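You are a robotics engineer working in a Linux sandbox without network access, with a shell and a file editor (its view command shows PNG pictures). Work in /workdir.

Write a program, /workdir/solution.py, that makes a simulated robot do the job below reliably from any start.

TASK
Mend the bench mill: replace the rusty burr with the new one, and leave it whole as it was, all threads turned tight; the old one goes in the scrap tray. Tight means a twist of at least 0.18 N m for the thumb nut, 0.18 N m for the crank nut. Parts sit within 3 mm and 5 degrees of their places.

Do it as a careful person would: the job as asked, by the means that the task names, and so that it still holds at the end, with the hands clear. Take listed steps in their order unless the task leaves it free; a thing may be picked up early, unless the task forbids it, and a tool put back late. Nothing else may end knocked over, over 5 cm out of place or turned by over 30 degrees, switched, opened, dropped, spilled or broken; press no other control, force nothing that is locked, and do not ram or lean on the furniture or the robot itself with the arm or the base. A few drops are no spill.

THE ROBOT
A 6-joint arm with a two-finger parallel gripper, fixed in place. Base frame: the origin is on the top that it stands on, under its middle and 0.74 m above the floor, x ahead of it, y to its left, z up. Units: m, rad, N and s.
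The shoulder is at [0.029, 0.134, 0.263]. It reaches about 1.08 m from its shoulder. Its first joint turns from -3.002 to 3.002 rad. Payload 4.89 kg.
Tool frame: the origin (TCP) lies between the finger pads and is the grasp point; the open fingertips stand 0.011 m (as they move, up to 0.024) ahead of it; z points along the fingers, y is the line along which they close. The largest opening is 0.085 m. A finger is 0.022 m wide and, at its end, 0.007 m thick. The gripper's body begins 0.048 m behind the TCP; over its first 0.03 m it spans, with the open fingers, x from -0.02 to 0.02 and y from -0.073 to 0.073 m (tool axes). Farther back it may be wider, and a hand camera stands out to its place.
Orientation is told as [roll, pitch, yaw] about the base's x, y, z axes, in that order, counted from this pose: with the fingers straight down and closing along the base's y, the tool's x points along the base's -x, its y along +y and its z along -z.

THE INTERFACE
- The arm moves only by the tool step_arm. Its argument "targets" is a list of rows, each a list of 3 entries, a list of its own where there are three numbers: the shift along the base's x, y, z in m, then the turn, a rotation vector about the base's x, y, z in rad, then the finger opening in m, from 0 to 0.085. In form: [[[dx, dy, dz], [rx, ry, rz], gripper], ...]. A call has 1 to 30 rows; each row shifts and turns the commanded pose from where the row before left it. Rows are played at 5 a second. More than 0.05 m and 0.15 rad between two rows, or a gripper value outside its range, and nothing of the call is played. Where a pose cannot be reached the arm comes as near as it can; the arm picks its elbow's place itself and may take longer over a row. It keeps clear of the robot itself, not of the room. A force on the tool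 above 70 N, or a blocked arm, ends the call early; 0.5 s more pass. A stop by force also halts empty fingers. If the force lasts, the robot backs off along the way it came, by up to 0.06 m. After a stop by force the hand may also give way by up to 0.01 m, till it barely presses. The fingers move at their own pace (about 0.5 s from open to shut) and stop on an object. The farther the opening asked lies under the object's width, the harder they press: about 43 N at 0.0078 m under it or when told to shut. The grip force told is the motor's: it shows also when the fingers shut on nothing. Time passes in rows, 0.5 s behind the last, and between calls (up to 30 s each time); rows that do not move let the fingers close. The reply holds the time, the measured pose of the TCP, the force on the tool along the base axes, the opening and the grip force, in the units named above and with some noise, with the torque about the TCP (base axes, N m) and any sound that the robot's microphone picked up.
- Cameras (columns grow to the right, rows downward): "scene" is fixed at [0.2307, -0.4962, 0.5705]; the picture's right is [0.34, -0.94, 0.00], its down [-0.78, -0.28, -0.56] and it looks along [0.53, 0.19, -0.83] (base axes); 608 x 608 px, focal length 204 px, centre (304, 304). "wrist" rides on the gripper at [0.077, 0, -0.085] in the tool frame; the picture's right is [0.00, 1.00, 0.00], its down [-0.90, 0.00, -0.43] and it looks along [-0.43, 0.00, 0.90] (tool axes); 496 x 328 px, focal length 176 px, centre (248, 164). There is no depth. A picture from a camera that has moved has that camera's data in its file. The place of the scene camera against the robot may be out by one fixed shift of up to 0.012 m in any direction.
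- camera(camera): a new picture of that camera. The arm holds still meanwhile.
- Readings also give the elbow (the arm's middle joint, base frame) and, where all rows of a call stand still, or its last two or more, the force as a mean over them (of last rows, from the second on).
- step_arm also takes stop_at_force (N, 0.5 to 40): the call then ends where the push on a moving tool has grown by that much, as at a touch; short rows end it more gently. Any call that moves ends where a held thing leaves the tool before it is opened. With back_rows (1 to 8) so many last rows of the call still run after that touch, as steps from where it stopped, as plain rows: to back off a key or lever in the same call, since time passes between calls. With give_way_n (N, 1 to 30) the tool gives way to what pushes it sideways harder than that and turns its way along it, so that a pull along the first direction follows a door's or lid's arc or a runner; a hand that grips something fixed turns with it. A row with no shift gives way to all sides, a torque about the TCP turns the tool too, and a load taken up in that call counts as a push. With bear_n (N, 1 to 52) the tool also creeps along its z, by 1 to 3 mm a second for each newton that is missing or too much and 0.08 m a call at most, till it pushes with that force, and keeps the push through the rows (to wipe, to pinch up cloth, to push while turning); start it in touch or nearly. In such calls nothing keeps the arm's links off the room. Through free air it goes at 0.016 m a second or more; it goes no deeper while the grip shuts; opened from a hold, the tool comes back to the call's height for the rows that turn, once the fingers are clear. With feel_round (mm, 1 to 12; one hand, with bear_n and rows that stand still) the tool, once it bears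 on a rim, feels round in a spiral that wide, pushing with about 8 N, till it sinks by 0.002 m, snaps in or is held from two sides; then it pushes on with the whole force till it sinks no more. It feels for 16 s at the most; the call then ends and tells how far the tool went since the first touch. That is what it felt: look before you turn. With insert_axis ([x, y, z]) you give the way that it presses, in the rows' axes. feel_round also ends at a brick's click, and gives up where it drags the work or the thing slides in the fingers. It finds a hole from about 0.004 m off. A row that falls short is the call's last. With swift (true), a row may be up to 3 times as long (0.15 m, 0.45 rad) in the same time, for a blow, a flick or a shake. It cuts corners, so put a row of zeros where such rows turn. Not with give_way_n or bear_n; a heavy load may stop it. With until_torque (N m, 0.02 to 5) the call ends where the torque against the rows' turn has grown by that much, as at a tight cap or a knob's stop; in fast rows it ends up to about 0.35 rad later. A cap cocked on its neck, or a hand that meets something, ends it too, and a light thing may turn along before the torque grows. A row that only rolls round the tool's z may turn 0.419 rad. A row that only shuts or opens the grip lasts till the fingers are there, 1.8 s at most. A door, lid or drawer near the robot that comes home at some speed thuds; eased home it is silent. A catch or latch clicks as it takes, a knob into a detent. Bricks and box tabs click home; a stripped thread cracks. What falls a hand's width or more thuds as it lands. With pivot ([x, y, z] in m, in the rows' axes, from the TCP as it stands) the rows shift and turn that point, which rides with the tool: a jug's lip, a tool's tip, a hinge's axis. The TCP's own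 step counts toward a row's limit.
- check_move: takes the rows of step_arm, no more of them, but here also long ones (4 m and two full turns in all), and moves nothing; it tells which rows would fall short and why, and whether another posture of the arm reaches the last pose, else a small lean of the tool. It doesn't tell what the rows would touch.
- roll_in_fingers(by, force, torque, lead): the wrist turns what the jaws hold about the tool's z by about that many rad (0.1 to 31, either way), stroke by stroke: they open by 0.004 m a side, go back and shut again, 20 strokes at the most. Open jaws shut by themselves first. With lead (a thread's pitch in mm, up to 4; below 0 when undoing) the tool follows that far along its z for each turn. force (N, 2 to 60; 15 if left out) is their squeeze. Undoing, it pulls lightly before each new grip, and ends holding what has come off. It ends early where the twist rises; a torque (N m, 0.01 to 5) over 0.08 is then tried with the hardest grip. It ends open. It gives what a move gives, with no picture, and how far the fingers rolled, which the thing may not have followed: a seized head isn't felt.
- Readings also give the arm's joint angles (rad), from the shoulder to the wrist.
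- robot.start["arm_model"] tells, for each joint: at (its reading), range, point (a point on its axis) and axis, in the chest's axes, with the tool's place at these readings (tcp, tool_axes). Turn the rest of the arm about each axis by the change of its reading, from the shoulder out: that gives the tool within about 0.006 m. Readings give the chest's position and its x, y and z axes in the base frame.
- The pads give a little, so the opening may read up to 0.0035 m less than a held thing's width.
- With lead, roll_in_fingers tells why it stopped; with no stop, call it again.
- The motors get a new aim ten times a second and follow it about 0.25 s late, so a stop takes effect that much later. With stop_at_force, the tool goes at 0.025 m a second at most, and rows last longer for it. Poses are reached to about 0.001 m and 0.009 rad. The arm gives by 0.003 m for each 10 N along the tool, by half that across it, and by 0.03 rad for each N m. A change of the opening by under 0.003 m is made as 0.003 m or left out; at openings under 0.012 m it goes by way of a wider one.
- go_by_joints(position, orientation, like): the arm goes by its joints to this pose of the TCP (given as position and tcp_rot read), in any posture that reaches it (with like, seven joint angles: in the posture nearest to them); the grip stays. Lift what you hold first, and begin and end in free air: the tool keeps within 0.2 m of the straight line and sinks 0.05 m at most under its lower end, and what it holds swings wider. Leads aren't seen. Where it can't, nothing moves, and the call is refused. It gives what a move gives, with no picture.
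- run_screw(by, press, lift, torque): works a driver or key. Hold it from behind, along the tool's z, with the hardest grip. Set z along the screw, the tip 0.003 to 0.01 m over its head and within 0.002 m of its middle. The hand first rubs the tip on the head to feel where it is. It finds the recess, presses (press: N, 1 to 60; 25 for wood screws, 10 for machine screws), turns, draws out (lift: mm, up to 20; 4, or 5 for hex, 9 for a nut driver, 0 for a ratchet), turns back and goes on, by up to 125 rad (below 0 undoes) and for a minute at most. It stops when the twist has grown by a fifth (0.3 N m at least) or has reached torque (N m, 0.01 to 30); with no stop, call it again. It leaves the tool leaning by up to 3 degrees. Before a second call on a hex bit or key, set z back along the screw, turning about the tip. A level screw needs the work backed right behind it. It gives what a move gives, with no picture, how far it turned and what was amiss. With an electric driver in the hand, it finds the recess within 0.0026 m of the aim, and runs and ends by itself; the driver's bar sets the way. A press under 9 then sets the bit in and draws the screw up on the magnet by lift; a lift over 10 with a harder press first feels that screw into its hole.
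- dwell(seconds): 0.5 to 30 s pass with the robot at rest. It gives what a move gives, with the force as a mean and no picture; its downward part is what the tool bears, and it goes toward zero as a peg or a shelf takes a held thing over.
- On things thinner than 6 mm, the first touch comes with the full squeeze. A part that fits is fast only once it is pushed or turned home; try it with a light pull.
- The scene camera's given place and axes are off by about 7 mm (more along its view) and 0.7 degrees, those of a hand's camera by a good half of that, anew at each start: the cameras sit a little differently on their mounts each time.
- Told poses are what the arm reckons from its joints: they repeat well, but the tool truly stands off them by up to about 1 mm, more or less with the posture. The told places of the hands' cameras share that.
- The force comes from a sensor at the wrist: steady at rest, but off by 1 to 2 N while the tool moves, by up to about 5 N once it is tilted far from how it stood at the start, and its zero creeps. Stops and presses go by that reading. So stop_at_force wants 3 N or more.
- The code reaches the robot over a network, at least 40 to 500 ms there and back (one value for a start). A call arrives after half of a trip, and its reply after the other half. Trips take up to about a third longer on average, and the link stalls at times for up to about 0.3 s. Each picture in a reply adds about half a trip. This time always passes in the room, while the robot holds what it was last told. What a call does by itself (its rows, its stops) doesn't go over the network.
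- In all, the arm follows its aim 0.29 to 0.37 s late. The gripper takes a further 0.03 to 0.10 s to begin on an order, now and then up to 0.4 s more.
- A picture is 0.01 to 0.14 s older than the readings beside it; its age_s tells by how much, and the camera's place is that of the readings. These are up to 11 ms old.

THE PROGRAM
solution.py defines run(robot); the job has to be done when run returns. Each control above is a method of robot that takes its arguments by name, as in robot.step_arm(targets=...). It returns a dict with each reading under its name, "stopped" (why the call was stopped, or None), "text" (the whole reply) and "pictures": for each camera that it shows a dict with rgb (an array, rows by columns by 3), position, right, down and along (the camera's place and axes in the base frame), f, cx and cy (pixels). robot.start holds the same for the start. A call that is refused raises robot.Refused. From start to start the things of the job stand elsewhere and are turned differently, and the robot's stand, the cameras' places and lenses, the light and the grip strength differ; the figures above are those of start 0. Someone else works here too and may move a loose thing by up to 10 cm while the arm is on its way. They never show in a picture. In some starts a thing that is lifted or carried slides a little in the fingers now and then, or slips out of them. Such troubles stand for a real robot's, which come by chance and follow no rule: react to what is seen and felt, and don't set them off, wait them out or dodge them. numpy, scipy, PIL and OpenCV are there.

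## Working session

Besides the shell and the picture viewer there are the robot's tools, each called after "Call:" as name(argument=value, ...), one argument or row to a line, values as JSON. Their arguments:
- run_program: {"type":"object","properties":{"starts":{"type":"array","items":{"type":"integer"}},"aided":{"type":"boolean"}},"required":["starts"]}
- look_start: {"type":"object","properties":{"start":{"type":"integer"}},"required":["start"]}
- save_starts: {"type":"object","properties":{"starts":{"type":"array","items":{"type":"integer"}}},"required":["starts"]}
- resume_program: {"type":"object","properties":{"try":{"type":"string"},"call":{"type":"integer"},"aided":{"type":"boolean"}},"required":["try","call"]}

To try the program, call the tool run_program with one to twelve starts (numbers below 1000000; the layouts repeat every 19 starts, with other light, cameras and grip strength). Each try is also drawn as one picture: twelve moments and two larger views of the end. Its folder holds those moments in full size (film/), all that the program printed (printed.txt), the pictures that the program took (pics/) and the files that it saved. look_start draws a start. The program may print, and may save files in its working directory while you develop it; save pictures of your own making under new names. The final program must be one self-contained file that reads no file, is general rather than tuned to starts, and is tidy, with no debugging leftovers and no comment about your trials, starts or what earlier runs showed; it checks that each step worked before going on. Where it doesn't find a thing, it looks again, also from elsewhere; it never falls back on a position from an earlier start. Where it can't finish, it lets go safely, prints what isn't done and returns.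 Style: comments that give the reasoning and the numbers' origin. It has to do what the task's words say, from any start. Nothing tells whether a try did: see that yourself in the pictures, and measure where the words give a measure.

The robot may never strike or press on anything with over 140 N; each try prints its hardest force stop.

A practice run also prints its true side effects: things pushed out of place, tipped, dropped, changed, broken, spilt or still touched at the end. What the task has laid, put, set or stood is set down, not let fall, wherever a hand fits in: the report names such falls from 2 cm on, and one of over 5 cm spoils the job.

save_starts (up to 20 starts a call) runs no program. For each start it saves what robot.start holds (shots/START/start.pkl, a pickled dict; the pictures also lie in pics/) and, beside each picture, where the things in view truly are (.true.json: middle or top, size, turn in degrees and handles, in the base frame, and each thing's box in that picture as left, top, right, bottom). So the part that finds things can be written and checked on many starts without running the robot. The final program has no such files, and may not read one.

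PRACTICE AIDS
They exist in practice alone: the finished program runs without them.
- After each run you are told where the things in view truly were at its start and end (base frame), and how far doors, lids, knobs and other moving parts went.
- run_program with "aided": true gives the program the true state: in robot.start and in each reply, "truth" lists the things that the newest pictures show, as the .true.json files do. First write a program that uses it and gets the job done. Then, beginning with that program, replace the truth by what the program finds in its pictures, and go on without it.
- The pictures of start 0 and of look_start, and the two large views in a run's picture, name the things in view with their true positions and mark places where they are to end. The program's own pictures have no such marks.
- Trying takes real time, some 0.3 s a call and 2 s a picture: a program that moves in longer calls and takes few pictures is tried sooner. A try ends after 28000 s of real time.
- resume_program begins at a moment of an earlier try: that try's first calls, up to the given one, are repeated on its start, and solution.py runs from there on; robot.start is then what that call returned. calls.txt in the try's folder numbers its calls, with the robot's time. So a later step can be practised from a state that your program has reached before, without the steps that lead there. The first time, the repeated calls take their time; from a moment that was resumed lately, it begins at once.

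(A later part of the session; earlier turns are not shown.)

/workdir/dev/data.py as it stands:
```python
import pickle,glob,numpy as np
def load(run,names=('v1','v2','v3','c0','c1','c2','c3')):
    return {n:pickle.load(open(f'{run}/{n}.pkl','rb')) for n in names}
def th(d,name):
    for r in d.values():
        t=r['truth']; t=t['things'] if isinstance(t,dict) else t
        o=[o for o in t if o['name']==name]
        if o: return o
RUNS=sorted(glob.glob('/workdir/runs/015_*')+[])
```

```bash
cd /workdir && sed -n 400,800p sol/40_job.py
```

```text
            self.lose(part, "is not where the fingers shut")

    def lower_fingers(self, part, foot):
        """Down round a part by feel, in case it has been moved since it was seen."""
        if self.feel_to(foot + part.above) and self.arm.position[2] > foot + part.above + 0.003:
            raise Trouble(f"the fingers met something on the way down to the {part.name}")

    def take(self, part, yaw, floor=0.0):
        """Grip a part that lies at its known pose."""
        self.arm.grip = part.open
        point = self.grip_point(part, part.pose, yaw, floor)
        self.travel(point, point[2] + 0.05, yaw, part.lean)
        part.blocked.append(yaw)
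        self.lower_fingers(part, floor)
        part.blocked.clear()
        self.grasp(part)
        part.where, part.turn = "hand", self.arm.yaw - part.pose[2]

    def pick(self, part):
        """Take up a part from the table, after a close look at where it is now."""
        arm = self.arm
        for _ in range(4):
            if part.where == "lost":
                self.retrieve(part)
            yaw = self.choose_yaw(part, part.pose)
            arm.grip = WIDE if part.lean else min(part.open + 0.01, WIDE)
            self.travel(self.grip_point(part, part.pose, yaw), part.above + 0.06, yaw, part.lean)
            pose = self.spot(part, arm.look())
            if pose is None:
                part.where = "lost"
                continue
            moved, part.pose = np.linalg.norm(pose[:2] - part.pose[:2]), pose
            if part.facing is not None:
                change = wrap(pose[2] + part.facing - yaw, np.pi)
                moved, yaw = max(moved, 0.05 * abs(change)), yaw + change
            if moved < 0.008:
                break
        else:
            raise Trouble(f"the {part.name} does not stay in its place")
        self.take(part, yaw)
        if self.cramped(part, self.heights(0.0), pose, yaw):
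            raise Trouble(f"the {part.name} has to be moved into the open first")
        if part.stroke:     # flat pads centre a thing one way only, so a nut is gripped crosswise too
            arm.play([(STILL, STILL, part.open)] + arm.roll(np.pi / 2, part.open))
            self.grasp(part)

    def set_down(self, part, place, yaw, floor=0.0):
        """Lower the held part until it rests, and only then let go."""
        arm = self.arm
        point = self.grip_point(part, place, yaw, floor)
        self.travel(point, point[2] + 0.045, yaw, part.lean)
        # A part may have slid in the fingers by up to the pads' overlap with it.
        if not self.feel_to(floor, 3) or arm.position[2] > point[2] + 0.018:
            self.bench.bare &= np.linalg.norm(self.bench.places - place[:2], axis=2) > 0.06
            raise Trouble(f"the place for the {part.name} is not clear")
        arm.jaws(part.open)
        part.where, part.pose = "lost" if part.tilt else "table", np.append(place[:2], arm.yaw - part.turn)
        self.go_height(point[2] + 0.05)

    def park(self, part):
        self.set_down(part, *self.free_spot(part))

    def tip_over(self, part, first, last):
        """Grip a tipped part with the hand leaning one way, and set it down leaning the other."""
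        arm, lift = self.arm, 0.04 * UP
        arm.grip = part.open
        self.travel(first[0], first[0][2] + lift[2], *first[1:])
        self.feel_to(first[0][2])
        self.grasp(part)
        self.go((first[0] + lift, *first[1:]), (last[0] + lift, *last[1:]))
        self.feel_to(0.01, 3)
        arm.jaws(part.open)
        self.go_height(arm.aim[2] + lift[2])

    def retrieve(self, part):
        """Get a stray part to stand upright on the table."""
        for _ in range(8):
            floor = self.find(part)
            if not part.tilt and not floor:
                part.where = "table"
                return
            poses = None if floor else self.tipping_poses(part, part.pose)
            if poses:
                self.tip_over(part, *poses)
            else:
                self.take(part, self.choose_yaw(part, part.pose, floor), floor)
                self.park(part)
        raise Trouble(f"the {part.name} does not stay upright")

    # ------------------------------------------------------------ work at the mill

    def seat_yaw(self, part):
        """The tool's yaw at a part's seat; for a nut, the middle of its strokes."""
        if part.lean:
            if self.burr_yaw is None:
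                self.burr_yaw = self.choose_yaw(part, self.mill, part.seat[2], mill=False) - self.mill[2]
            return self.arm.wound(self.mill[2] + self.burr_yaw, self.mill)
        period = np.pi / 4 if part is self.crank_nut else np.pi     # the nuts have eight flats
        return self.arm.wound(self.mill[2] + (part.facing or 0.0), placed(part.seat, self.mill), period)

    def hover(self, part):
        """Measure the mill from over a part's seat, with an empty hand.

        The same view serves when the part comes off and goes on, so its errors cancel.
        """
        arm = self.arm
        for _ in range(4):
            yaw = self.seat_yaw(part)
            arm.grip = WIDE
            self.travel(placed(part.seat, self.mill), HOVER, yaw, part.lean)
            pose, agreement = fit([arm.look()], self.mill_solids(), self.mill, (4, 3, 2, 1.5))
            if agreement < 0.6:
                self.find_mill()
                continue
            moved, self.mill = gap(pose, self.mill), pose
            if moved < 0.006:
                if part.mill is None or gap(pose, part.mill) > 0.0008:      # less than that is noise
                    part.mill = pose
                return yaw
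        raise Trouble("the mill does not stay in its place")

    def reach_in(self, part, yaw):
        """Put the open fingers round a part that sits on the mill."""
        self.arm.grip = part.open
        point = self.grip_point(part, placed(part.seat, part.mill), yaw)
        self.go((np.append(point[:2], HOVER), yaw, part.lean))
        self.lower_fingers(part, part.seat[2])

    def lift_off(self, part):
        """Draw a part straight up off its post, stopping if it catches."""
        clear = (0.118 if part in self.thumb_nuts else 0.18) + part.above
        if self.feel_to(min(clear, self.arm.aim[2] + 0.03), 14):
            part.where = "mill"
            raise Trouble(f"the {part.name} does not come off")
        self.go_height(clear + 0.01)

    def feel_axis(self, nut, low):
        """Centre the hand on a nut: jaws that shut off-centre are pushed sideways."""
        arm = self.arm
        for _ in range(3):
            worst = 0.0
            for yaw in (low + np.pi / 2, low):
                arm.play([(STILL, STILL, nut.open)] + arm.roll(yaw - arm.yaw + 1e-6, nut.open))
                free = arm.force
                self.grasp(nut)
                closing = np.append(heading(yaw + np.pi / 2), 0)
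                push = (arm.force - free) @ closing
                axis = arm.position + closing * push / PADS
                worst = max(worst, abs(push))
                arm.play([(STILL, STILL, nut.open), (closing * ((axis - arm.aim) @ closing), STILL, nut.open)])
            if worst < 4:
                break
        nut.seat[:2] = relative(arm.aim, nut.mill)[:2]

    def regrip(self, nut, yaw, z):
        """Rows that open, turn back to a yaw at a height, and shut again."""
        arm, loose = self.arm, nut.width + 0.008
        return ([(STILL, STILL, loose), ((z - arm.aim[2]) * UP, STILL, loose)] + arm.roll(yaw - arm.yaw + 1e-6, loose)
                + [(STILL, STILL, loose), (STILL, STILL, nut.shut)])

    def on_thread(self, nut, zero):
        """Whether a gripped nut holds against a 3 mm lift, which then takes 5 to 8 N."""
        self.arm.play([(0.003 * UP, STILL, nut.shut)])
        return self.arm.force[2] - zero < -3

    def unscrew(self, nut, low):
        arm = self.arm
        zero, lead = arm.force[2], PITCH * nut.stroke / (2 * np.pi)
        for stroke in range(int(12 * 2 * np.pi / nut.stroke)):      # twelve turns would clear any stud
            z = min(nut.seat[2] + stroke * lead, nut.start + 0.002) + nut.above
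            stopped = arm.play(self.regrip(nut, low, z) + [(lead / 2 * UP, STILL, nut.shut)]
                               + arm.roll(nut.stroke, nut.shut) + [(lead / 2 * UP, STILL, nut.shut)])
            if stopped or abs(arm.width - nut.width) > 0.004:
                raise Trouble(f"the fingers lost the {nut.name}")
            if not self.on_thread(nut, zero) and not self.feel_to(arm.aim[2] + 0.006, 6):
                return
        raise Trouble(f"the {nut.name} does not come undone")

    def insert(self, part, point, yaw, foot):
        """Lower the held part at a point until its foot is at that height, feeling round if it catches."""
        arm, depth, slack = self.arm, foot + part.above, 0.002
        self.travel(point, arm.aim[2], yaw, part.lean)
        for offset in [np.zeros(2)] + [0.0012 * heading(yaw + turn) for turn in (0, np.pi, np.pi / 2, -np.pi / 2)]:
            if offset.any():
                self.go_height(arm.position[2] + 0.005)
                self.go((np.append(point[:2] + offset, arm.aim[2]), yaw, part.lean))
            if not self.feel_to(depth - 0.005) or arm.position[2] < depth - 0.004:
                break
            if arm.position[2] > depth + slack and not part.lean:
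                arm.play([(STILL, STILL, part.shut)] * 3, bear_n=6, feel_round=3)
                self.check_hold()
            if abs(arm.position[2] - depth) <= slack:
                return
        raise Trouble(f"the {part.name} does not go home")

    def screw_down(self, nut, high):
        """Run a nut down its thread until it resists, and tighten it."""
        arm = self.arm
        lead, foot, turns = PITCH * nut.stroke / (2 * np.pi), arm.aim[2] - nut.above, 0.0
        while turns < 10:
            engaged = nut.where == "mill"
            arm.play(self.regrip(nut, high, foot + nut.above)[:-1])
            zero_force, zero_twist = arm.force[2], arm.twist
            # Until the thread has taken, the nut is pressed down by 1 mm, about 3 N.
            stopped = arm.play([(STILL, STILL, nut.shut), (-(lead / 2 if engaged else 0.001) * UP, STILL, nut.shut)]
                               + arm.roll(-nut.stroke, nut.shut, 0.3), until_torque=0.1)
            if abs(arm.width - nut.width) > 0.004:
                self.check_hold()
                raise Trouble(f"the fingers lost the {nut.name}")
            turns += (high - arm.yaw) / (2 * np.pi)
            if stopped and self.tighten(nut, high, zero_twist):
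                nut.where = "mill"
                if turns < 4:       # from the thread's start to the seat is over five turns
                    raise Trouble(f"the {nut.name} jams on its thread")
                return
            if engaged:
                foot = max(foot - lead, nut.seat[2])
            elif self.on_thread(nut, zero_force):
                nut.where, turns = "mill", nut.stroke / (2 * np.pi)
            elif turns > 2.5:
                break
        raise Trouble(f"the {nut.name} does not run down its thread")

    def tighten(self, nut, high, zero):
        """Turn on in small steps; on its seat the twist grows by about 0.03 N m with each. True once tight."""
        arm = self.arm
        for _ in range(40):
            if arm.yaw < high - nut.stroke:
                arm.play(self.regrip(nut, high, nut.seat[2] + nut.above)[:-1])
                zero = arm.twist
                self.grasp(nut)
            arm.play([(STILL, -0.05 * UP, nut.shut)])
            if arm.twist - zero > TIGHT:
                arm.jaws(nut.shut)
                if arm.twist - zero > TIGHT - 0.04:     # a second reading rules out a chance peak
                    return True
        return False

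    def release(self, part):
        self.arm.jaws(part.open)
        part.where = "mill"
        self.go_height(HOVER)

    # ------------------------------------------------------------ the steps

    def take_off(self, part):
        """Get a part off the mill and onto the table; the rusty burr stays in the hand."""
        arm = self.arm
        if part.where == "mill":
            yaw = self.hover(part)
            if part.stroke:
                low = yaw - part.stroke / 2
                self.reach_in(part, low + np.pi / 2)
                self.feel_axis(part, low)
                self.unscrew(part, low)
            else:
                self.reach_in(part, yaw)
                if part.home is None and part is not self.crank:    # that sags once its nut is off
                    seat = np.append(placed(part.seat, part.mill)[:2], part.mill[2])
                    part.home = relative(self.see_between_fingers(part, seat, part.seat[2]), part.mill)
                self.grasp(part)
            part.where, part.turn = "hand", arm.yaw - part.mill[2]
            self.lift_off(part)
        if part.where == "lost":
            self.retrieve(part)
        elif part.where == "hand" and part is not self.old_burr:
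            self.park(part)

    def scrap(self, burr):
        if self.scrap_in_tray() and burr.where in ("tray", "lost"):
            burr.where = "tray"
            return
        if burr.where == "tray":
            burr.where = "lost"
        self.take_off(burr)
        if burr.where != "hand":
            self.pick(burr)
        self.set_down(burr, self.tray, self.choose_yaw(burr, self.tray, 0.03), TRAY.top)
        burr.where = "tray"
        if not self.scrap_in_tray():
            raise Trouble("the rusty burr is not in the tray")

    def put_on(self, part):
        arm = self.arm
        self.take_off(part)     # a try that failed may have left it askew on the mill
        yaw = self.hover(part)
        self.pick(part)
        goal = np.append(placed(part.home[:2], part.mill), part.mill[2] + part.home[2])
        if part.facing is not None:
            yaw = arm.wound(goal[2] + part.turn, goal)
        self.travel(self.grip_point(part, goal, yaw), 0.195 + part.above, yaw, part.lean)
        seen = self.see_between_fingers(part, goal, arm.position[2] - part.above)
        point = arm.position[:2] + goal[:2] - seen[:2]
        yaw += wrap(arm.rotation.as_euler("xyz")[2] - arm.yaw) + wrap(goal[2] - seen[2])
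        self.insert(part, point, yaw, part.seat[2])
        self.release(part)

    def screw_on(self, nut):
        arm = self.arm
        self.take_off(nut)      # after a failed try the thread is begun afresh
        high = self.hover(nut) + nut.stroke / 2
        axis = placed(nut.seat, nut.mill)[:2]
        self.pick(nut)
        self.travel(axis, nut.start + nut.above + 0.022, high)
        seen = self.see_between_fingers(nut, np.append(axis, 0), arm.position[2] - nut.above)
        if np.linalg.norm(seen[:2] - arm.position[:2]) > 0.002:
            raise Trouble(f"the {nut.name} has slid off the hand's axis")
        self.insert(nut, axis, high, nut.start)
        if np.linalg.norm(arm.position[:2] - axis) > 0.0012:
            self.feel_axis(nut, high - np.pi / 2)
        self.screw_down(nut, high)
        self.release(nut)

    def crank_error(self):
        """How far the crank stands turned from where it was, seen along its arm."""
        self.hover(self.crank)
        guesses = self.crank.mill + np.radians([0, -5, 5, -10, 10])[:, None] * UP
        pose, _ = best_fit([self.arm.look()], raised(CRANK, self.crank.seat[2]), guesses, (4, 3, 2, 1.5))
        return wrap(pose[2] - self.crank.mill[2])

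    def fit_crank(self):
        """Tightening drags the crank along, so it is set ahead by that much; 5 degrees are allowed."""
        self.crank.home = np.append(self.crank_nut.seat[:2], np.radians(1.5))
        for attempt, limit in enumerate(np.radians([3, 3.5, 4.5])):
            if attempt:
                self.persist(self.take_off, self.crank_nut)
            self.persist(self.put_on, self.crank)
            self.persist(self.screw_on, self.crank_nut)
            error = self.persist(self.crank_error)
            if abs(error) < limit:
                return
            self.crank.home[2] -= error / 2
        raise Trouble("the crank does not stay in its old direction")

    def recover(self):
        """Get the hand up and empty, whatever state a step left it in."""
        arm, part = self.arm, self.held()
        arm.resync()
        if not part:
            arm.jaws(min(arm.width + 0.014, WIDE))
        self.feel_to(arm.aim[2] + 0.03, 15)
        self.go_height(max(arm.aim[2], HOVER))
        if part:
            self.park(part)

    def persist(self, step, *parts):
        """Try a step up to eight times. Each try starts from what is seen then."""
        for attempt in range(8):
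            try:
                if attempt:
                    self.recover()
                return step(*parts)
            except (Trouble, self.arm.robot.Refused) as trouble:
                print(f"Trouble: {trouble}.")
        raise Trouble("eight tries at a step failed")

    def mend(self):
        self.persist(self.survey)
        for part in self.stack:
            self.persist(self.take_off, part)
        self.persist(self.scrap, self.old_burr)
        self.new_burr.mill, self.new_burr.home = self.old_burr.mill, self.old_burr.home
        self.persist(self.put_on, self.new_burr)
        self.persist(self.put_on, self.hopper)
        for nut in self.thumb_nuts[::-1]:
            self.persist(self.screw_on, nut)
        self.fit_crank()
        self.persist(self.scrap, self.old_burr)     # a last look that it is still there

    def withdraw(self):
        """Leave the hand empty and high up, with the shoulder swung back from the table."""
        if self.held():
            self.recover()
        self.travel(self.arm.pivot + [0.52, 0], SURVEY, 0.0)

    def undone(self):
        wanted = [(part, "tray" if part is self.old_burr else "mill") for part in self.parts]
        return ", ".join(f"{part.name}: {part.where}, not {place}" for part, place in wanted if part.where != place)


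def run(robot):
    job = Job(robot)
    try:
        job.mend()
        print("The mill has its new burr and is whole again; the rusty burr is in the tray.")
    except Trouble as trouble:
        print(f"The job is not done: {trouble}. {job.undone()}")
    try:
        job.persist(job.withdraw)
    except Trouble:
        print("The hand could not be taken clear.")
```

```bash
cd /workdir && for f in build.sh trace.py inject.py exp.py sum.sh tv.sh ed.py lib.py pm.py; do echo "=== $f"; cat dev/$f; done
```

```text
=== build.sh
#!/bin/bash
cd /workdir; cat sol/[0-8]*.py > solution.py; [ "$1" = final ] || cat dev/trace.py >> solution.py; python3 -m py_compile solution.py && wc -l solution.py
=== trace.py

# ---- development tracing only
import pickle as _pk, functools as _ft, sys as _sys
np.set_printoptions(precision=4, suppress=True, linewidth=250)
_LOG=open('trace.txt','w'); _J={'seen':set()}
def _w(*a): print(*a,file=_LOG,flush=True)
def _stack():
    f=_sys._getframe(2); n=[]
    while f:
        if f.f_code.co_name in Job.__dict__: n.append(f.f_code.co_name)
        f=f.f_back
    return '<'.join(n[:2])
class _Spy:
    def __init__(s,r): s.r=r; s.start=r.start; s.Refused=r.Refused; s.n=0
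    def __getattr__(s,k):
        fn=getattr(s.r,k)
        def call(**kw):
            s.n+=1; r=fn(**kw)
            if k=='camera':
                r['pictures']['wrist']['n']=s.n
                _pk.dump(dict(r,arm={a:b for a,b in _J['job'].arm.now.items() if a not in('pictures','truth')},mount=_J['job'].arm.mount.copy(),eye=(_J['job'].arm.eye[0],_J['job'].arm.eye[1].as_rotvec())),open('p%04d.pkl'%s.n,'wb'))
                t=r.get('truth') or []; t=t['things'] if isinstance(t,dict) else t
                ch=[(o['name'],o.get('centre'),o.get('yaw'),o.get('tilt')) for o in t]
                new=[c for c in ch if str(c) not in _J.setdefault('seen',set())]; _J['seen'].update(map(str,ch))
                _w('#%d PIC'%s.n,_stack(),*new)
            elif k=='step_arm':
                _w('#%d %.1f'%(s.n,r['time_s']),_stack(),np.array(r['position'])*1e3,r['tcp_rot'],'F',r['contact_force'],'Mz',r['moment'][2],'w',r['width'],'j1',r['joint angles'][0],
                   ' '.join(a for a in kw if a!='targets'),(r['stopped'] or '')[:90],r.get('sound',''),r.get('the tool went since the first touch',''))
            return r
        return call
_fit=fit
def fit(views,solids,pose,*a,**k):
    p,q=_fit(views,solids,pose,*a,**k); S=np.array([1e3,1e3,57.2958]); _w('   fit',_stack(),(np.array(pose)*S).round(1),'->',(p*S).round(2),'%.2f'%q,(views[0].mount*1e3).round(1) if len(views)>1 else ''); return p,q
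_search=search
def search(*a,**k):
    f=_search(*a,**k); _w('   search',_stack(),[(round(float(s),2),(p*[1e3,1e3,57.3]).round().tolist()) for s,p in f[:2]]); return f
_init=Job.__init__
def _i(s,r): _J['job']=s; _init(s,r)
Job.__init__=_i
_persist=Job.persist
def _p(s,step,*parts):
    _w('==',step.__name__,*[p.name for p in parts]); _pk.dump({k:v for k,v in s.__dict__.items() if k!='arm'}|{'mount':s.arm.mount},open('state%04d.pkl'%s.arm.robot.n,'wb')) if False else None
    return _persist(s,step,*parts)
Job.persist=_p
_ti=Trouble.__init__
def _t(s,*a): _w('!! TROUBLE',*a); _ti(s,*a)
Trouble.__init__=_t
_run=run
def run(robot):
    _run(_Spy(robot)); print('sim end', _J['job'].arm.now['time_s'])
=== inject.py

# ---- development only: drop parts on purpose, once each, to exercise the recovery
_done=set()
def _drop(s,part,key):
    if (id(part),key) in _done or (part.name,key) not in _DROPS: return
    _done.add((id(part),key)); _w('** DROP',part.name,key)
    s.arm.play([(STILL,STILL,part.open)]*3+[(STILL,STILL,part.shut)]); s.check_hold()
_gh=Job.go_height
def _lift(s,part):
    clear=(0.118 if part in s.thumb_nuts else 0.18)+part.above
    if (id(part),'lift') not in _done and (part.name,'lift') in _DROPS and part is not s.thumb_nuts[1]:
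        s.feel_to(s.arm.aim[2]+0.028,14); _drop(s,part,'lift')
    return _lo(s,part)
_lo=Job.lift_off; Job.lift_off=_lift
_ins=Job.insert
def _insert(s,part,*a):
    if part is not s.thumb_nuts[1]: _drop(s,part,'over')
    return _ins(s,part,*a)
Job.insert=_insert
=== exp.py

# ---- development only: drop parts at a slant and retrieve them
_cam=_Spy.__getattr__
def _truth(s,name):
    t=s.arm.robot.r.camera(camera='wrist').get('truth') or []; t=t['things'] if isinstance(t,dict) else t
    return [(o['centre'],o['yaw'],o['tilt']) for o in t if o['name']==name and o['centre'][2]<0.3]
_NAMES={'crank':'mill crank','hopper':'copper hopper'}
_ex=Job.examine
def _examine(s,part,place,floor):
    _J['fits']=[]; ok=_ex(s,part,place,floor)
    _w('@@ examine #%d'%s.arm.robot.n,part.name,'floor',floor,ok,'tilt %d'%np.degrees(part.tilt),(part.pose*[1e3,1e3,57.3]).round(1),_J['fits'],'truth',_truth(s,_NAMES.get(part.name,part.name)))
    return ok
Job.examine=_examine
_bf=best_fit
def best_fit(views,solids,guesses,reaches):
    global fit
    keep,fit=fit,_fit
    r=_bf(views,solids,guesses,reaches); fit=keep; _J.setdefault('fits',[]).append(round(r[1],2)); _w('   best_fit',_stack(),(r[0]*[1e3,1e3,57.3]).round(1),round(r[1],2)); return r
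def _throw(s,part,z,lean,place=None):
    s.persist(s.pick,part) if part.where!='hand' else None
    if place is None: place=s.arm.aim[:2].copy()
    s.travel(place,z,s.arm.wound(s.arm.swing(place)+1.57,place),lean); _w('@@ throw',part.name,z,lean)
    s.arm.jaws(0.05); s.arm.jaws(0.05)
    try: s.lose(part,'thrown')
    except Trouble: pass
    s.go_height(max(s.arm.aim[2],0.25)); s.persist(s.take_off,part)
def _pick(s,part):
    if part.where!='table': s.retrieve(part)
    s.pick(part)
def run(robot):
    s=Job(_Spy(robot)); s.persist(s.survey)
    for part,throws in zip(s.stack,_THROWS):
        s.persist(s.take_off,part)
        for z,lean,at in throws:
            try: _throw(s,part,z,lean,None if at is None else placed(np.array(at),s.mill))
            except Trouble as t:
                _w('@@ FAILED',t); break
=== sum.sh
#!/bin/bash
# per-run digest: troubles, insert outcomes, tightening
for r in "$@"; do echo "--- $r"; python3 - "$r" <<'P'
import re,sys
L=open(f'/workdir/runs/{sys.argv[1]}/trace.txt').read().split('\n'); out=[]; step=None
def flush():
    if step: out.append(f"{step[0]}:{step[1]}"+(" "+" ".join(step[2]) if step[2] else ""))
for i,l in enumerate(L,1):
    if l.startswith('=='): flush(); step=[i,l[3:].replace('take_off','-').replace('put_on','+').replace('screw_on','+').replace(' ',''),[]]; continue
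    if l.startswith('!!'): step[2].append(f'[{i}: {l[11:]}]')
    elif 'feel_round' in l: step[2].append('FR')
    elif 'go<insert' in l: step[2].append('RETRY')
    elif 'passed its limit' in l: step[2].append(f'FORCE@{i}')
    elif 'release<' in l:
        m=re.search(r'Mz (\S+)',L[i-2])
        if 'tighten' in L[i-2]: step[2].append('Mz'+m[1])
    elif 'fit crank_error' in l and 'fit crank_error' not in L[i]: pass
flush(); print(' | '.join(o for o in out if ' ' in o or o is out[-1]))
P
done
=== tv.sh
#!/bin/bash
# compact trace view: run from to
sed -n "$2,$3p" /workdir/runs/$1/trace.txt | sed -e 's/  */ /g' -e 's/, /,/g' -e 's/\[ /[/g' -e 's/ \]/]/g' -e 's/ j1 [-0-9.]*//' -e 's/stopped in row \([0-9]*\): /STOP\1 /' -e 's/; the.*//' | cut -c1-${4:-175}
=== ed.py
def sub(p,*pairs):
    s=open(p).read()
    for a,b in pairs:
        assert s.count(a)==1,(p,a,s.count(a)); s=s.replace(a,b)
    open(p,'w').write(s)
def between(p,a,b,new):
    s=open(p).read(); i=s.index(a); j=s.index(b,i) if b else len(s); open(p,'w').write(s[:i]+new+s[j:])
=== lib.py
import sys; sys.path.insert(0,'/workdir/dev')
from data import *
import glob
for f in sorted(glob.glob('/workdir/sol/[0-8]*.py')): exec(compile(open(f).read(),f,'exec'))
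np.set_printoptions(precision=2,suppress=True,linewidth=220)
def overlay(view,solids,pose,scale=4,box=None):
    im=cv2.resize(np.clip(view.image,0,255).astype(np.uint8),None,fx=scale,fy=scale,interpolation=cv2.INTER_CUBIC)[...,::-1].copy()
    allp=[]
    for i,pts,px,ac in visible_edges(view,solids,pose):
        seen,st=nearest_edges(view,px,ac,1.5); allp.append(px)
        for a,b,s in zip(px,seen,st):
            cv2.circle(im,tuple(np.round((a+.5)*scale-.5).astype(int)),1,(0,0,255),-1)
            if s>.1: cv2.circle(im,tuple(np.round((b+.5)*scale-.5).astype(int)),0,(255,255,0),-1)
    if box:
        c=(np.vstack(allp).min(0)+np.vstack(allp).max(0))/2*scale; im=cv2.getRectSubPix(im,box,tuple(map(float,c)))
    return im
def covers_from(pic,w=0.085):
    # tool frame from the nominal mount
    A=np.array([pic['right'],pic['down'],pic['along']]).T; M=np.array([[0,1,0],[-.902,0,-.431],[-.431,0,.902]]).T
    R=A@M.T; p=np.array(pic['position'])-R@[0.077,0,-0.085]
    tip=np.interp(w,[0.026,0.05,0.076,0.085],[0.0237,0.0208,0.0142,0.0107])
    out=[]
    for s in(-1,1):
        out.append(np.vstack([lattice([-.012,.012],[s*w/2,s*(w/2+.009)],[tip]),lattice([-.02,.02],[s*(w/2-.004),s*(w/2+.032)],[tip-.05]),lattice([-.02,.02],[s*.01,s*.07],[-.08])])@R.T+p)
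    out.append(lattice([-.02,.025],[-.04,.04],[-.048,-.08])@R.T+p)
    return out
def pk(run,n):
    d=pickle.load(open(f'/workdir/runs/{run}/p{n:04d}.pkl','rb')); a=d['arm']
    hand=[from_tool(p,np.array(a['position']),Rotation.from_euler('xyz',a['tcp_rot'])) for p in hand_shape(a['width'])[:3]]
    R=Rotation.from_euler('xyz',a['tcp_rot'])
    if 'eye' not in d:
        p0=pickle.load(open(f'/workdir/runs/{run}/p0002.pkl','rb')); q=p0['pictures']['wrist']; R0=Rotation.from_euler('xyz',p0['arm']['tcp_rot'])
        d['eye']=(R0.inv().apply(np.array(q['position'])-p0['arm']['position']),(R0.inv()*Rotation.from_matrix(np.array([q['right'],q['down'],q['along']]).T)).as_rotvec())
    v=View(d['pictures']['wrist'],a['position']+R.apply(d['eye'][0]),(R*Rotation.from_rotvec(d['eye'][1])).as_matrix(),d['mount'],hand); t=d.get('truth') or []; t=t['things'] if isinstance(t,dict) else t
    v.truth=t; v.arm=a; v.raw=np.asarray(d['pictures']['wrist']['rgb'],np.uint8); return v
def zoom(v,centre,size,scale,pts=()):
    c=v.project(np.array(centre,float)); M=np.array([[scale,0,size[0]/2-c[0]*scale],[0,scale,size[1]/2-c[1]*scale]])
    im=cv2.warpAffine(v.raw,M,size,flags=cv2.INTER_CUBIC)[...,::-1].copy()
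    for k,P in enumerate(pts):
        for p in v.project(np.array(P,float)): cv2.circle(im,tuple(np.round(M@[*p,1]).astype(int)),1,[(0,0,255),(0,255,0),(255,255,0),(255,0,255)][k%4],-1)
    return im
def grid(ims,cols,out='/tmp/m.png'):
    ims=list(ims)+[ims[0]*0]*(-len(ims)%cols); cv2.imwrite(out,np.vstack([np.hstack(ims[i:i+cols]) for i in range(0,len(ims),cols)]))
=== pm.py
# python3 dev/pm.py cols scale crop|- run:n run:n ...  -> /tmp/m.png from pkl pictures
import sys,pickle,numpy as np
from PIL import Image, ImageDraw
cols,scale=int(sys.argv[1]),float(sys.argv[2]); crop=None if sys.argv[3]=='-' else tuple(map(int,sys.argv[3].split(',')))
ims=[]
for a in sys.argv[4:]:
    r,n=a.split(':'); d=pickle.load(open(f'/workdir/runs/{r}/p{int(n):04d}.pkl','rb'))
    im=Image.fromarray(np.asarray(d['pictures']['wrist']['rgb'],np.uint8))
    if crop: im=im.crop(crop)
    im=im.resize((int(im.width*scale),int(im.height*scale)),Image.BICUBIC); ImageDraw.Draw(im).text((3,3),a,fill='yellow'); ims.append(im)
w,h=ims[0].size; W=Image.new('RGB',(w*cols,h*((len(ims)+cols-1)//cols)))
for k,im in enumerate(ims): W.paste(im,(w*(k%cols),h*(k//cols)))
W.save('/tmp/m.png')
```

```bash
cd /workdir && for r in 026_start100 026_start101; do echo "--- $r"; grep -n '@@\|!!' runs/$r/trace.txt | cut -c1-260 | head -70; done; ls runs | tail
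```

```text
--- 026_start100
90:@@ throw crank nut 0.06 0.9
93:!! TROUBLE the crank nut thrown
123:@@ examine #71 crank nut floor 0.0 True tilt 180 [ 463.4 -560.3    0. ] [0.54, 0.49, 0.5, 0.63] truth [([0.464, -0.56, 0.008], 92.0, 180)]
158:@@ examine #290 crank nut floor 0.0 True tilt 180 [ 481.2 -614.1    0. ] [0.53, 0.47, 0.47, 0.61] truth [([0.481, -0.614, 0.008], 92.0, 180)]
194:@@ examine #309 crank nut floor 0.0 True tilt 90 [ 481.8 -613.9   31.8] [0.51, 0.49, 0.74, 0.5] truth [([0.479, -0.616, 0.012], 121.0, 90)]
230:@@ examine #328 crank nut floor 0.0 True tilt 0 [ 481.5 -613.8    0. ] [1.0, 0.49, 0.49, 0.51] truth [([0.482, -0.613, 0.008], 145.0, 0)]
242:@@ throw crank nut 0.14 0.6
245:!! TROUBLE the crank nut thrown
275:@@ examine #349 crank nut floor 0.10400000000000001 False tilt 0 [ 480.8 -614.1   29.9] [0.23, 0.3, 0.44, 0.21] truth [([-0.087, -0.316, -0.732], 78.0, 0)]
295:@@ examine #357 crank nut floor 0.076 False tilt 0 [ 480.8 -614.1   29.9] [] truth [([-0.087, -0.316, -0.732], 78.0, 0)]
319:@@ examine #365 crank nut floor 0.10400000000000001 False tilt 0 [ 480.8 -614.1   29.9] [0.23, 0.36, 0.33, 0.28] truth [([-0.087, -0.316, -0.732], 78.0, 0)]
327:!! TROUBLE the arm did not get to where it was sent
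329:!! TROUBLE the arm did not get to where it was sent
331:!! TROUBLE the arm did not get to where it was sent
332:!! TROUBLE the crank nut is nowhere to be seen
336:!! TROUBLE the arm did not get to where it was sent
340:!! TROUBLE the arm did not get to where it was sent
344:!! TROUBLE the arm did not get to where it was sent
348:!! TROUBLE the arm did not get to where it was sent
352:!! TROUBLE the arm did not get to where it was sent
356:!! TROUBLE the arm did not get to where it was sent
360:!! TROUBLE the arm did not get to where it was sent
361:!! TROUBLE eight tries at a step failed
362:@@ FAILED eight tries at a step failed
385:@@ throw crank 0.1 0.9
388:!! TROUBLE the crank thrown
443:@@ examine #428 crank floor 0.0 False tilt 0 [ 380.6 -273.9  120.9] [0.35, 0.42, 0.36] truth [([0.169, -0.398, 0.008], 39.0, 159)]
463:@@ examine #436 crank floor 0.0 False tilt 0 [ 380.6 -273.9  120.9] [0.33, 0.44, 0.25] truth [([0.169, -0.398, 0.008], 39.0, 159)]
495:@@ examine #447 crank floor 0.0 False tilt 0 [ 380.6 -273.9  120.9] [0.34, 0.49, 0.23] truth [([0.169, -0.398, 0.008], 39.0, 159)]
507:!! TROUBLE the crank is nowhere to be seen
562:@@ examine #465 crank floor 0.0 False tilt 0 [ 380.6 -273.9  120.9] [0.3, 0.39, 0.33] truth [([0.169, -0.398, 0.008], 39.0, 159)]
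582:@@ examine #473 crank floor 0.0 False tilt 0 [ 380.6 -273.9  120.9] [0.35, 0.46, 0.24] truth [([0.169, -0.398, 0.008], 39.0, 159)]
613:@@ examine #483 crank floor 0.0 False tilt 0 [ 380.6 -273.9  120.9] [0.34, 0.49, 0.33] truth [([0.169, -0.398, 0.008], 39.0, 159)]
625:!! TROUBLE the crank is nowhere to be seen
680:@@ examine #501 crank floor 0.0 False tilt 0 [ 380.6 -273.9  120.9] [0.34, 0.4, 0.33] truth [([0.169, -0.398, 0.008], 39.0, 159)]
700:@@ examine #509 crank floor 0.0 False tilt 0 [ 380.6 -273.9  120.9] [0.38, 0.38, 0.29] truth [([0.169, -0.398, 0.008], 39.0, 159)]
731:@@ examine #519 crank floor 0.0 False tilt 0 [ 380.6 -273.9  120.9] [0.33, 0.37, 0.44] truth [([0.169, -0.398, 0.008], 39.0, 159)]
761:@@ examine #528 crank floor 0.0 False tilt 0 [ 380.6 -273.9  120.9] [0.35, 0.42, 0.31] truth [([0.169, -0.398, 0.008], 39.0, 159)]
762:!! TROUBLE the crank is nowhere to be seen
817:@@ examine #544 crank floor 0.0 False tilt 0 [ 380.6 -273.9  120.9] [0.33, 0.39, 0.36] truth [([0.169, -0.398, 0.008], 39.0, 159)]
837:@@ examine #552 crank floor 0.0 False tilt 0 [ 380.6 -273.9  120.9] [0.31, 0.43, 0.31] truth [([0.169, -0.398, 0.008], 39.0, 159)]
868:@@ examine #562 crank floor 0.0 False tilt 0 [ 380.6 -273.9  120.9] [0.34, 0.45, 0.37] truth [([0.169, -0.398, 0.008], 39.0, 159)]
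880:!! TROUBLE the crank is nowhere to be seen
935:@@ examine #580 crank floor 0.0 False tilt 0 [ 380.6 -273.9  120.9] [0.31, 0.41, 0.34] truth [([0.169, -0.398, 0.008], 39.0, 159)]
955:@@ examine #588 crank floor 0.0 False tilt 0 [ 380.6 -273.9  120.9] [0.37, 0.41, 0.18] truth [([0.169, -0.398, 0.008], 39.0, 159)]
986:@@ examine #598 crank floor 0.0 False tilt 0 [ 380.6 -273.9  120.9] [0.37, 0.41, 0.24] truth [([0.169, -0.398, 0.008], 39.0, 159)]
998:!! TROUBLE the crank is nowhere to be seen
1053:@@ examine #616 crank floor 0.0 False tilt 0 [ 380.6 -273.9  120.9] [0.3, 0.4, 0.32] truth [([0.169, -0.398, 0.008], 39.0, 159)]
1073:@@ examine #624 crank floor 0.0 False tilt 0 [ 380.6 -273.9  120.9] [0.34, 0.42, 0.3] truth [([0.169, -0.398, 0.008], 39.0, 159)]
1104:@@ examine #634 crank floor 0.0 False tilt 0 [ 380.6 -273.9  120.9] [0.34, 0.38, 0.26] truth [([0.169, -0.398, 0.008], 39.0, 159)]
1116:!! TROUBLE the crank is nowhere to be seen
1171:@@ examine #652 crank floor 0.0 False tilt 0 [ 380.6 -273.9  120.9] [0.33, 0.39, 0.37] truth [([0.169, -0.398, 0.008], 39.0, 159)]
1191:@@ examine #660 crank floor 0.0 False tilt 0 [ 380.6 -273.9  120.9] [0.34, 0.36, 0.27] truth [([0.169, -0.398, 0.008], 39.0, 159)]
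1222:@@ examine #670 crank floor 0.0 False tilt 0 [ 380.6 -273.9  120.9] [0.35, 0.4, 0.27] truth [([0.169, -0.398, 0.008], 39.0, 159)]
1252:@@ examine #679 crank floor 0.0 False tilt 0 [ 380.6 -273.9  120.9] [0.37, 0.43, 0.26] truth [([0.169, -0.398, 0.008], 39.0, 159)]
1253:!! TROUBLE the crank is nowhere to be seen
1308:@@ examine #695 crank floor 0.0 False tilt 0 [ 380.6 -273.9  120.9] [0.31, 0.35, 0.39] truth [([0.169, -0.398, 0.008], 39.0, 159)]
1328:@@ examine #703 crank floor 0.0 False tilt 0 [ 380.6 -273.9  120.9] [0.32, 0.4, 0.28] truth [([0.169, -0.398, 0.008], 39.0, 159)]
1359:@@ examine #713 crank floor 0.0 False tilt 0 [ 380.6 -273.9  120.9] [0.33, 0.37, 0.33] truth [([0.169, -0.398, 0.008], 39.0, 159)]
1389:@@ examine #722 crank floor 0.0 False tilt 0 [ 380.6 -273.9  120.9] [0.32, 0.41, 0.21] truth [([0.169, -0.398, 0.008], 39.0, 159)]
1390:!! TROUBLE the crank is nowhere to be seen
1391:!! TROUBLE eight tries at a step failed
1392:@@ FAILED eight tries at a step failed
1474:@@ throw thumb nut 0.06 0.9
1477:!! TROUBLE the thumb nut thrown
1507:@@ examine #812 thumb nut floor 0.0 True tilt 63 [ 571.6 -289.8   15.8] [0.63, 0.64, 0.61, 0.5] truth [([0.415, -0.402, 0.112], 24.0, 0), ([0.573, -0.289, 0.012], -124.0, 153)]
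1508:!! TROUBLE the hand has no room at the thumb nut
1540:@@ examine #825 thumb nut floor 0.0 True tilt 63 [ 571.8 -291.    82.3] [0.61, 0.64, 0.62, 0.51] truth [([0.415, -0.402, 0.112], 24.0, 0), ([0.573, -0.289, 0.012], -124.0, 153)]
1541:!! TROUBLE the hand has no room at the thumb nut
1573:@@ examine #838 thumb nut floor 0.0 True tilt 0 [ 572.3 -289.5    0. ] [0.65, 0.61, 0.57, 0.47] truth [([0.415, -0.402, 0.112], 24.0, 0), ([0.573, -0.289, 0.012], -124.0, 153)]
--- 026_start101
91:@@ throw crank nut 0.06 0.9
94:!! TROUBLE the crank nut thrown
124:@@ examine #72 crank nut floor 0.0 True tilt 90 [ 423.4 -226.5  300.2] [0.56, 0.57, 0.6, 0.4] truth [([0.422, -0.224, 0.012], -161.0, 151)]
159:@@ examine #92 crank nut floor 0.0 True tilt 180 [ 358.6 -195.3    0. ] [0.56, 0.49, 0.49, 0.62] truth [([0.359, -0.195, 0.008], 138.0, 180)]
194:@@ examine #113 crank nut floor 0.0 True tilt 180 [ 357.6 -197.7    0. ] [0.59, 0.51, 0.49, 0.64] truth []
229:@@ examine #153 crank nut floor 0.0 True tilt 180 [ 357.5 -177.     0. ] [0.57, 0.5, 0.49, 0.67] truth [([0.358, -0.176, 0.008], 161.0, 180)]
264:@@ examine #174 crank nut floor 0.0 True tilt 180 [ 358.1 -177.     0. ] [0.57, 0.49, 0.49, 0.69] truth []
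299:@@ examine #195 crank nut floor 0.0 True tilt 180 [ 357.5 -177.     0. ] [0.57, 0.47, 0.5, 0.66] truth []
334:@@ examine #216 crank nut floor 0.0 True tilt 180 [ 357.  -176.9    0. ] [0.55, 0.47, 0.46, 0.66] truth [([0.357, -0.177, 0.008], -171.0, 180)]
369:@@ examine #237 crank nut floor 0.0 True tilt 180 [ 357.2 -177.2    0. ] [0.54, 0.48, 0.5, 0.67] truth []
377:!! TROUBLE the crank nut does not stay upright
408:@@ examine #261 crank nut floor 0.0 True tilt 180 [ 357.6 -177.5    0. ] [0.58, 0.54, 0.53, 0.67] truth [([0.358, -0.177, 0.008], -150.0, 180)]
443:@@ examine #282 crank nut floor 0.0 True tilt 180 [ 357.6 -176.6    0. ] [0.57, 0.53, 0.5, 0.68] truth [([0.358, -0.176, 0.008], -141.0, 180)]
478:@@ examine #303 crank nut floor 0.0 True tilt 180 [ 357.3 -177.7    0. ] [0.57, 0.47, 0.48, 0.71] truth []
513:@@ examine #324 crank nut floor 0.0 True tilt 180 [ 357.5 -176.5    0. ] [0.58, 0.46, 0.47, 0.67] truth []
548:@@ examine #345 crank nut floor 0.0 True tilt 180 [ 357.6 -177.9    0. ] [0.53, 0.51, 0.52, 0.64] truth []
583:@@ examine #366 crank nut floor 0.0 True tilt 180 [ 357.4 -176.9    0. ] [0.58, 0.45, 0.5, 0.69] truth [([0.357, -0.176, 0.008], -100.0, 180)]
618:@@ examine #387 crank nut floor 0.0 True tilt 180 [ 356.9 -177.4    0. ] [0.56, 0.51, 0.49, 0.66] truth []
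653:@@ examine #408 crank nut floor 0.0 True tilt 180 [ 358.2 -176.9    0. ] [0.59, 0.49, 0.53, 0.69] truth []
661:!! TROUBLE the crank nut does not stay upright
692:@@ examine #432 crank nut floor 0.0 True tilt 180 [ 357.3 -176.8    0. ] [0.61, 0.5, 0.48, 0.67] truth []
727:@@ examine #453 crank nut floor 0.0 True tilt 180 [ 356.8 -177.4    0. ] [0.61, 0.52, 0.48, 0.71] truth [([0.357, -0.177, 0.008], -61.0, 180)]
762:@@ examine #474 crank nut floor 0.0 True tilt 180 [ 357.4 -177.2    0. ] [0.59, 0.51, 0.51, 0.69] truth [([0.358, -0.177, 0.008], -51.0, 180)]
797:@@ examine #495 crank nut floor 0.0 True tilt 180 [ 357.4 -176.9    0. ] [0.54, 0.49, 0.52, 0.67] truth [([0.358, -0.176, 0.008], -42.0, 180)]
832:@@ examine #516 crank nut floor 0.0 True tilt 180 [ 357.4 -177.2    0. ] [0.54, 0.5, 0.48, 0.67] truth []
867:@@ examine #537 crank nut floor 0.0 True tilt 180 [ 357.3 -177.7    0. ] [0.59, 0.56, 0.48, 0.73] truth [([0.357, -0.177, 0.008], -20.0, 180)]
902:@@ examine #558 crank nut floor 0.0 True tilt 180 [ 357.8 -176.7    0. ] [0.6, 0.48, 0.51, 0.6] truth [([0.358, -0.176, 0.008], -11.0, 180)]
937:@@ examine #579 crank nut floor 0.0 True tilt 180 [ 357.5 -177.     0. ] [0.6, 0.47, 0.51, 0.71] truth [([0.358, -0.176, 0.008], -2.0, 180)]
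945:!! TROUBLE the crank nut does not stay upright
976:@@ examine #603 crank nut floor 0.0 True tilt 180 [ 357.5 -176.9    0. ] [0.59, 0.51, 0.47, 0.7] truth []
1011:@@ examine #624 crank nut floor 0.0 True tilt 180 [ 357.  -177.6    0. ] [0.59, 0.49, 0.48, 0.69] truth [([0.357, -0.177, 0.008], 19.0, 180)]
1046:@@ examine #645 crank nut floor 0.0 True tilt 180 [ 357.3 -176.5    0. ] [0.54, 0.48, 0.54, 0.66] truth [([0.357, -0.176, 0.008], 29.0, 180)]
1081:@@ examine #666 crank nut floor 0.0 True tilt 180 [ 357.6 -177.4    0. ] [0.63, 0.47, 0.47, 0.69] truth [([0.358, -0.177, 0.008], 38.0, 180)]
1116:@@ examine #687 crank nut floor 0.0 True tilt 180 [ 357.3 -177.7    0. ] [0.57, 0.47, 0.49, 0.67] truth [([0.358, -0.177, 0.008], 48.0, 180)]
1151:@@ examine #708 crank nut floor 0.0 True tilt 180 [ 358.  -176.9    0. ] [0.59, 0.49, 0.5, 0.71] truth [([0.358, -0.177, 0.008], 58.0, 180)]
1186:@@ examine #729 crank nut floor 0.0 True tilt 180 [ 356.9 -176.5    0. ] [0.59, 0.47, 0.53, 0.67] truth [([0.357, -0.176, 0.008], 69.0, 180)]
1221:@@ examine #750 crank nut floor 0.0 True tilt 180 [ 357.6 -177.2    0. ] [0.59, 0.49, 0.48, 0.69] truth []
1229:!! TROUBLE the crank nut does not stay upright
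1260:@@ examine #774 crank nut floor 0.0 True tilt 180 [ 357.5 -177.3    0. ] [0.6, 0.48, 0.5, 0.7] truth [([0.358, -0.177, 0.008], 86.0, 180)]
1295:@@ examine #795 crank nut floor 0.0 True tilt 180 [ 357.8 -177.2    0. ] [0.56, 0.49, 0.52, 0.7] truth []
1330:@@ examine #816 crank nut floor 0.0 True tilt 180 [ 357.4 -177.3    0. ] [0.61, 0.5, 0.5, 0.69] truth [([0.358, -0.177, 0.008], 106.0, 180)]
1365:@@ examine #837 crank nut floor 0.0 True tilt 180 [ 357.6 -177.2    0. ] [0.6, 0.49, 0.49, 0.69] truth [([0.358, -0.177, 0.008], 118.0, 180)]
1400:@@ examine #858 crank nut floor 0.0 True tilt 180 [ 357.7 -177.1    0. ] [0.56, 0.48, 0.48, 0.63] truth [([0.358, -0.177, 0.008], 126.0, 180)]
1435:@@ examine #879 crank nut floor 0.0 True tilt 180 [ 357.8 -176.8    0. ] [0.56, 0.47, 0.54, 0.62] truth []
1470:@@ examine #900 crank nut floor 0.0 True tilt 180 [ 357.3 -176.7    0. ] [0.53, 0.49, 0.53, 0.61] truth [([0.358, -0.176, 0.008], 146.0, 180)]
1505:@@ examine #921 crank nut floor 0.0 True tilt 180 [ 358.1 -177.5    0. ] [0.6, 0.48, 0.5, 0.68] truth [([0.358, -0.177, 0.008], 157.0, 180)]
1513:!! TROUBLE the crank nut does not stay upright
1544:@@ examine #945 crank nut floor 0.0 True tilt 180 [ 356.4 -176.7    0. ] [0.6, 0.48, 0.47, 0.67] truth [([0.357, -0.176, 0.008], 166.0, 180)]
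1579:@@ examine #1093 crank nut floor 0.0 True tilt 180 [ 337.  -177.1    0. ] [0.56, 0.56, 0.49, 0.62] truth [([0.337, -0.177, 0.008], 162.0, 180)]
1614:@@ examine #1336 crank nut floor 0.0 True tilt 180 [ 357.5 -216.6    0. ] [0.6, 0.51, 0.52, 0.74] truth []
1649:@@ examine #1403 crank nut floor 0.0 False tilt 0 [ 357.5 -156.9   -4.1] [0.54, 0.52, 0.55, 0.6] truth []
1669:@@ examine #1411 crank nut floor 0.076 False tilt 0 [ 357.5 -156.9   -4.1] [] truth []
1693:@@ examine #1419 crank nut floor 0.01 True tilt 90 [ 505.5 -278.4  245.3] [0.37, 0.54, 0.6, 0.37] truth []
1694:!! TROUBLE the hand has no room at the crank nut
1726:@@ examine #1432 crank nut floor 0.0 True tilt 180 [ 357.3 -157.3    0. ] [0.59, 0.49, 0.51, 0.67] truth []
1762:@@ examine #1451 crank nut floor 0.0 True tilt 90 [ 357.  -156.6   91. ] [0.47, 0.51, 0.74, 0.4] truth [([0.357, -0.16, 0.012], -180.0, 90)]
1798:@@ examine #1475 crank nut floor 0.0 True tilt 90 [ 397.1 -156.9   73.7] [0.49, 0.56, 0.75, 0.4] truth [([0.396, -0.16, 0.012], 163.0, 90)]
1834:@@ examine #1494 crank nut floor 0.0 True tilt 0 [ 397.6 -156.6    0. ] [0.96, 0.53, 0.49, 0.47] truth [([0.398, -0.156, 0.008], -174.0, 0)]
1846:@@ throw crank nut 0.14 0.6
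1849:!! TROUBLE the crank nut thrown
1879:@@ examine #1515 crank nut floor 0.01 False tilt 0 [ 398.3 -156.3   30. ] [0.25, 0.35, 0.48, 0.28] truth [([0.216, -0.23, 0.011], -24.0, 52)]
1903:@@ examine #1523 crank nut floor 0.01 False tilt 0 [ 398.3 -156.3   30. ] [0.42, 0.5, 0.58, 0.34] truth [([0.216, -0.23, 0.011], -24.0, 52)]
1932:@@ examine #1533 crank nut floor 0.10400000000000001 False tilt 0 [ 398.3 -156.3   30. ] [0.28, 0.37, 0.3, 0.18] truth [([0.216, -0.23, 0.011], -24.0, 52)]
1952:@@ examine #1541 crank nut floor 0.076 False tilt 0 [ 398.3 -156.3   30. ] [] truth [([0.216, -0.23, 0.011], -24.0, 52)]
1976:@@ examine #1549 crank nut floor 0.01 True tilt 90 [ 548.6 -289.8   60.9] [0.41, 0.55, 0.62, 0.45] truth [([0.216, -0.23, 0.011], -24.0, 52)]
1977:!! TROUBLE the hand has no room at the crank nut
2009:@@ examine #1562 crank nut floor 0.10400000000000001 False tilt 0 [ 548.6 -289.8   60.9] [0.29, 0.41, 0.3, 0.19] truth [([0.216, -0.23, 0.011], -24.0, 52)]
2029:@@ examine #1570 crank nut floor 0.076 False tilt 0 [ 548.6 -289.8   60.9] [] truth [([0.216, -0.23, 0.011], -24.0, 52)]
2053:@@ examine #1578 crank nut floor 0.01 False tilt 0 [ 548.6 -289.8   60.9] [0.44, 0.5, 0.52, 0.32] truth [([0.216, -0.23, 0.011], -24.0, 52)]
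2082:@@ examine #1588 crank nut floor 0.10400000000000001 False tilt 0 [ 548.6 -289.8   60.9] [0.21, 0.31, 0.4, 0.17] truth [([0.216, -0.23, 0.011], -24.0, 52)]
023_start100
023_start101
023_start102
023_start105
024_start105
024_start106
025_start105
025_start106
026_start100
026_start101
```

```bash
cd /workdir && cat > /tmp/a.py <<'E'
exec(open('/workdir/dev/lib.py').read())
import re
# find pictures of close looks with truth
def looks(run):
    L=open(f'/workdir/runs/{run}/trace.txt').read().split('\n'); pics=[]; out=[]
    for l in L:
        m=re.match(r'#(\d+) PIC examine',l)
        if m: pics.append(int(m[1]))
        if l.startswith('@@ examine'):
            out.append((run,pics[-3:],l)); pics=[]
    return out
A=looks('026_start100')+looks('026_start101')
seen=set()
for run,p,l in A:
    if 'nut' not in l[:30] or len(p)<3: continue
    name='crank nut' if 'crank nut' in l[:30] else 'thumb nut'
    d=pickle.load(open(f'/workdir/runs/{run}/p{p[0]:04d}.pkl','rb'))
    pos=d['arm']['position']
    ts=[]
    for n in p:
        t=pickle.load(open(f'/workdir/runs/{run}/p{n:04d}.pkl','rb')).get('truth') or []
        t=t['things'] if isinstance(t,dict) else t
        ts+=[(tuple(o['centre']),o['yaw'],o['tilt']) for o in t if o['name']==name and np.hypot(o['centre'][0]-pos[0],o['centre'][1]-pos[1])<0.02]
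    if ts and (run,name,ts[0][2]) not in seen or (ts and ts[0][2] not in (180,)):
        seen.add((run,name,ts[0][2])); print(run,p,name,ts[0],np.round(pos,3))
E
python3 /tmp/a.py
```

```text
026_start100 [67, 69, 71] crank nut ((0.464, -0.56, 0.008), 92.0, 180) [ 0.47 -0.56  0.08]
026_start100 [305, 307, 309] crank nut ((0.479, -0.616, 0.012), 121.0, 90) [ 0.48 -0.62  0.08]
026_start100 [324, 326, 328] crank nut ((0.482, -0.613, 0.008), 145.0, 0) [ 0.48 -0.61  0.08]
026_start100 [808, 810, 812] thumb nut ((0.573, -0.289, 0.012), -124.0, 153) [ 0.57 -0.29  0.14]
026_start100 [821, 823, 825] thumb nut ((0.573, -0.289, 0.012), -124.0, 153) [ 0.57 -0.29  0.14]
026_start100 [834, 836, 838] thumb nut ((0.573, -0.289, 0.012), -124.0, 153) [ 0.57 -0.29  0.14]
026_start100 [847, 849, 851] thumb nut ((0.573, -0.289, 0.012), -124.0, 153) [ 0.57 -0.29  0.14]
026_start100 [860, 862, 864] thumb nut ((0.573, -0.289, 0.012), -124.0, 153) [ 0.57 -0.29  0.14]
026_start100 [873, 875, 877] thumb nut ((0.573, -0.289, 0.012), -124.0, 153) [ 0.57 -0.29  0.14]
026_start100 [886, 888, 890] thumb nut ((0.573, -0.289, 0.012), -124.0, 153) [ 0.57 -0.29  0.14]
026_start100 [899, 901, 903] thumb nut ((0.573, -0.289, 0.012), -124.0, 153) [ 0.57 -0.29  0.14]
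026_start101 [68, 70, 72] crank nut ((0.422, -0.224, 0.012), -161.0, 151) [ 0.42 -0.23  0.17]
026_start101 [88, 90, 92] crank nut ((0.359, -0.195, 0.008), 138.0, 180) [ 0.36 -0.19  0.08]
026_start101 [1447, 1449, 1451] crank nut ((0.357, -0.16, 0.012), -180.0, 90) [ 0.36 -0.16  0.08]
026_start101 [1471, 1473, 1475] crank nut ((0.396, -0.16, 0.012), 163.0, 90) [ 0.4  -0.16  0.08]
026_start101 [1490, 1492, 1494] crank nut ((0.398, -0.156, 0.008), -174.0, 0) [ 0.4  -0.15  0.08]
026_start101 [1705, 1707, 1709] crank nut ((0.216, -0.23, 0.011), -24.0, 52) [ 0.22 -0.23  0.33]
026_start101 [1725, 1727, 1729] crank nut ((0.216, -0.23, 0.011), -24.0, 52) [ 0.22 -0.23  0.33]
026_start101 [1753, 1755, 1757] crank nut ((0.216, -0.23, 0.011), -24.0, 52) [ 0.22 -0.23  0.33]
026_start101 [1773, 1775, 1777] crank nut ((0.216, -0.23, 0.011), -24.0, 52) [ 0.22 -0.23  0.33]
026_start101 [1785, 1787, 1789] crank nut ((0.216, -0.23, 0.011), -24.0, 52) [ 0.21 -0.23  0.33]
026_start101 [1797, 1799, 1801] crank nut ((0.216, -0.23, 0.011), -24.0, 52) [ 0.22 -0.23  0.33]
026_start101 [2137, 2139, 2141] thumb nut ((0.627, -0.445, 0.011), -34.0, 52) [ 0.63 -0.45  0.13]
026_start101 [2156, 2158, 2160] thumb nut ((0.633, -0.442, 0.008), -29.0, 0) [ 0.63 -0.44  0.13]
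026_start101 [2177, 2179, 2181] thumb nut ((0.656, -0.481, 0.008), 143.0, 180) [ 0.66 -0.48  0.1 ]
```

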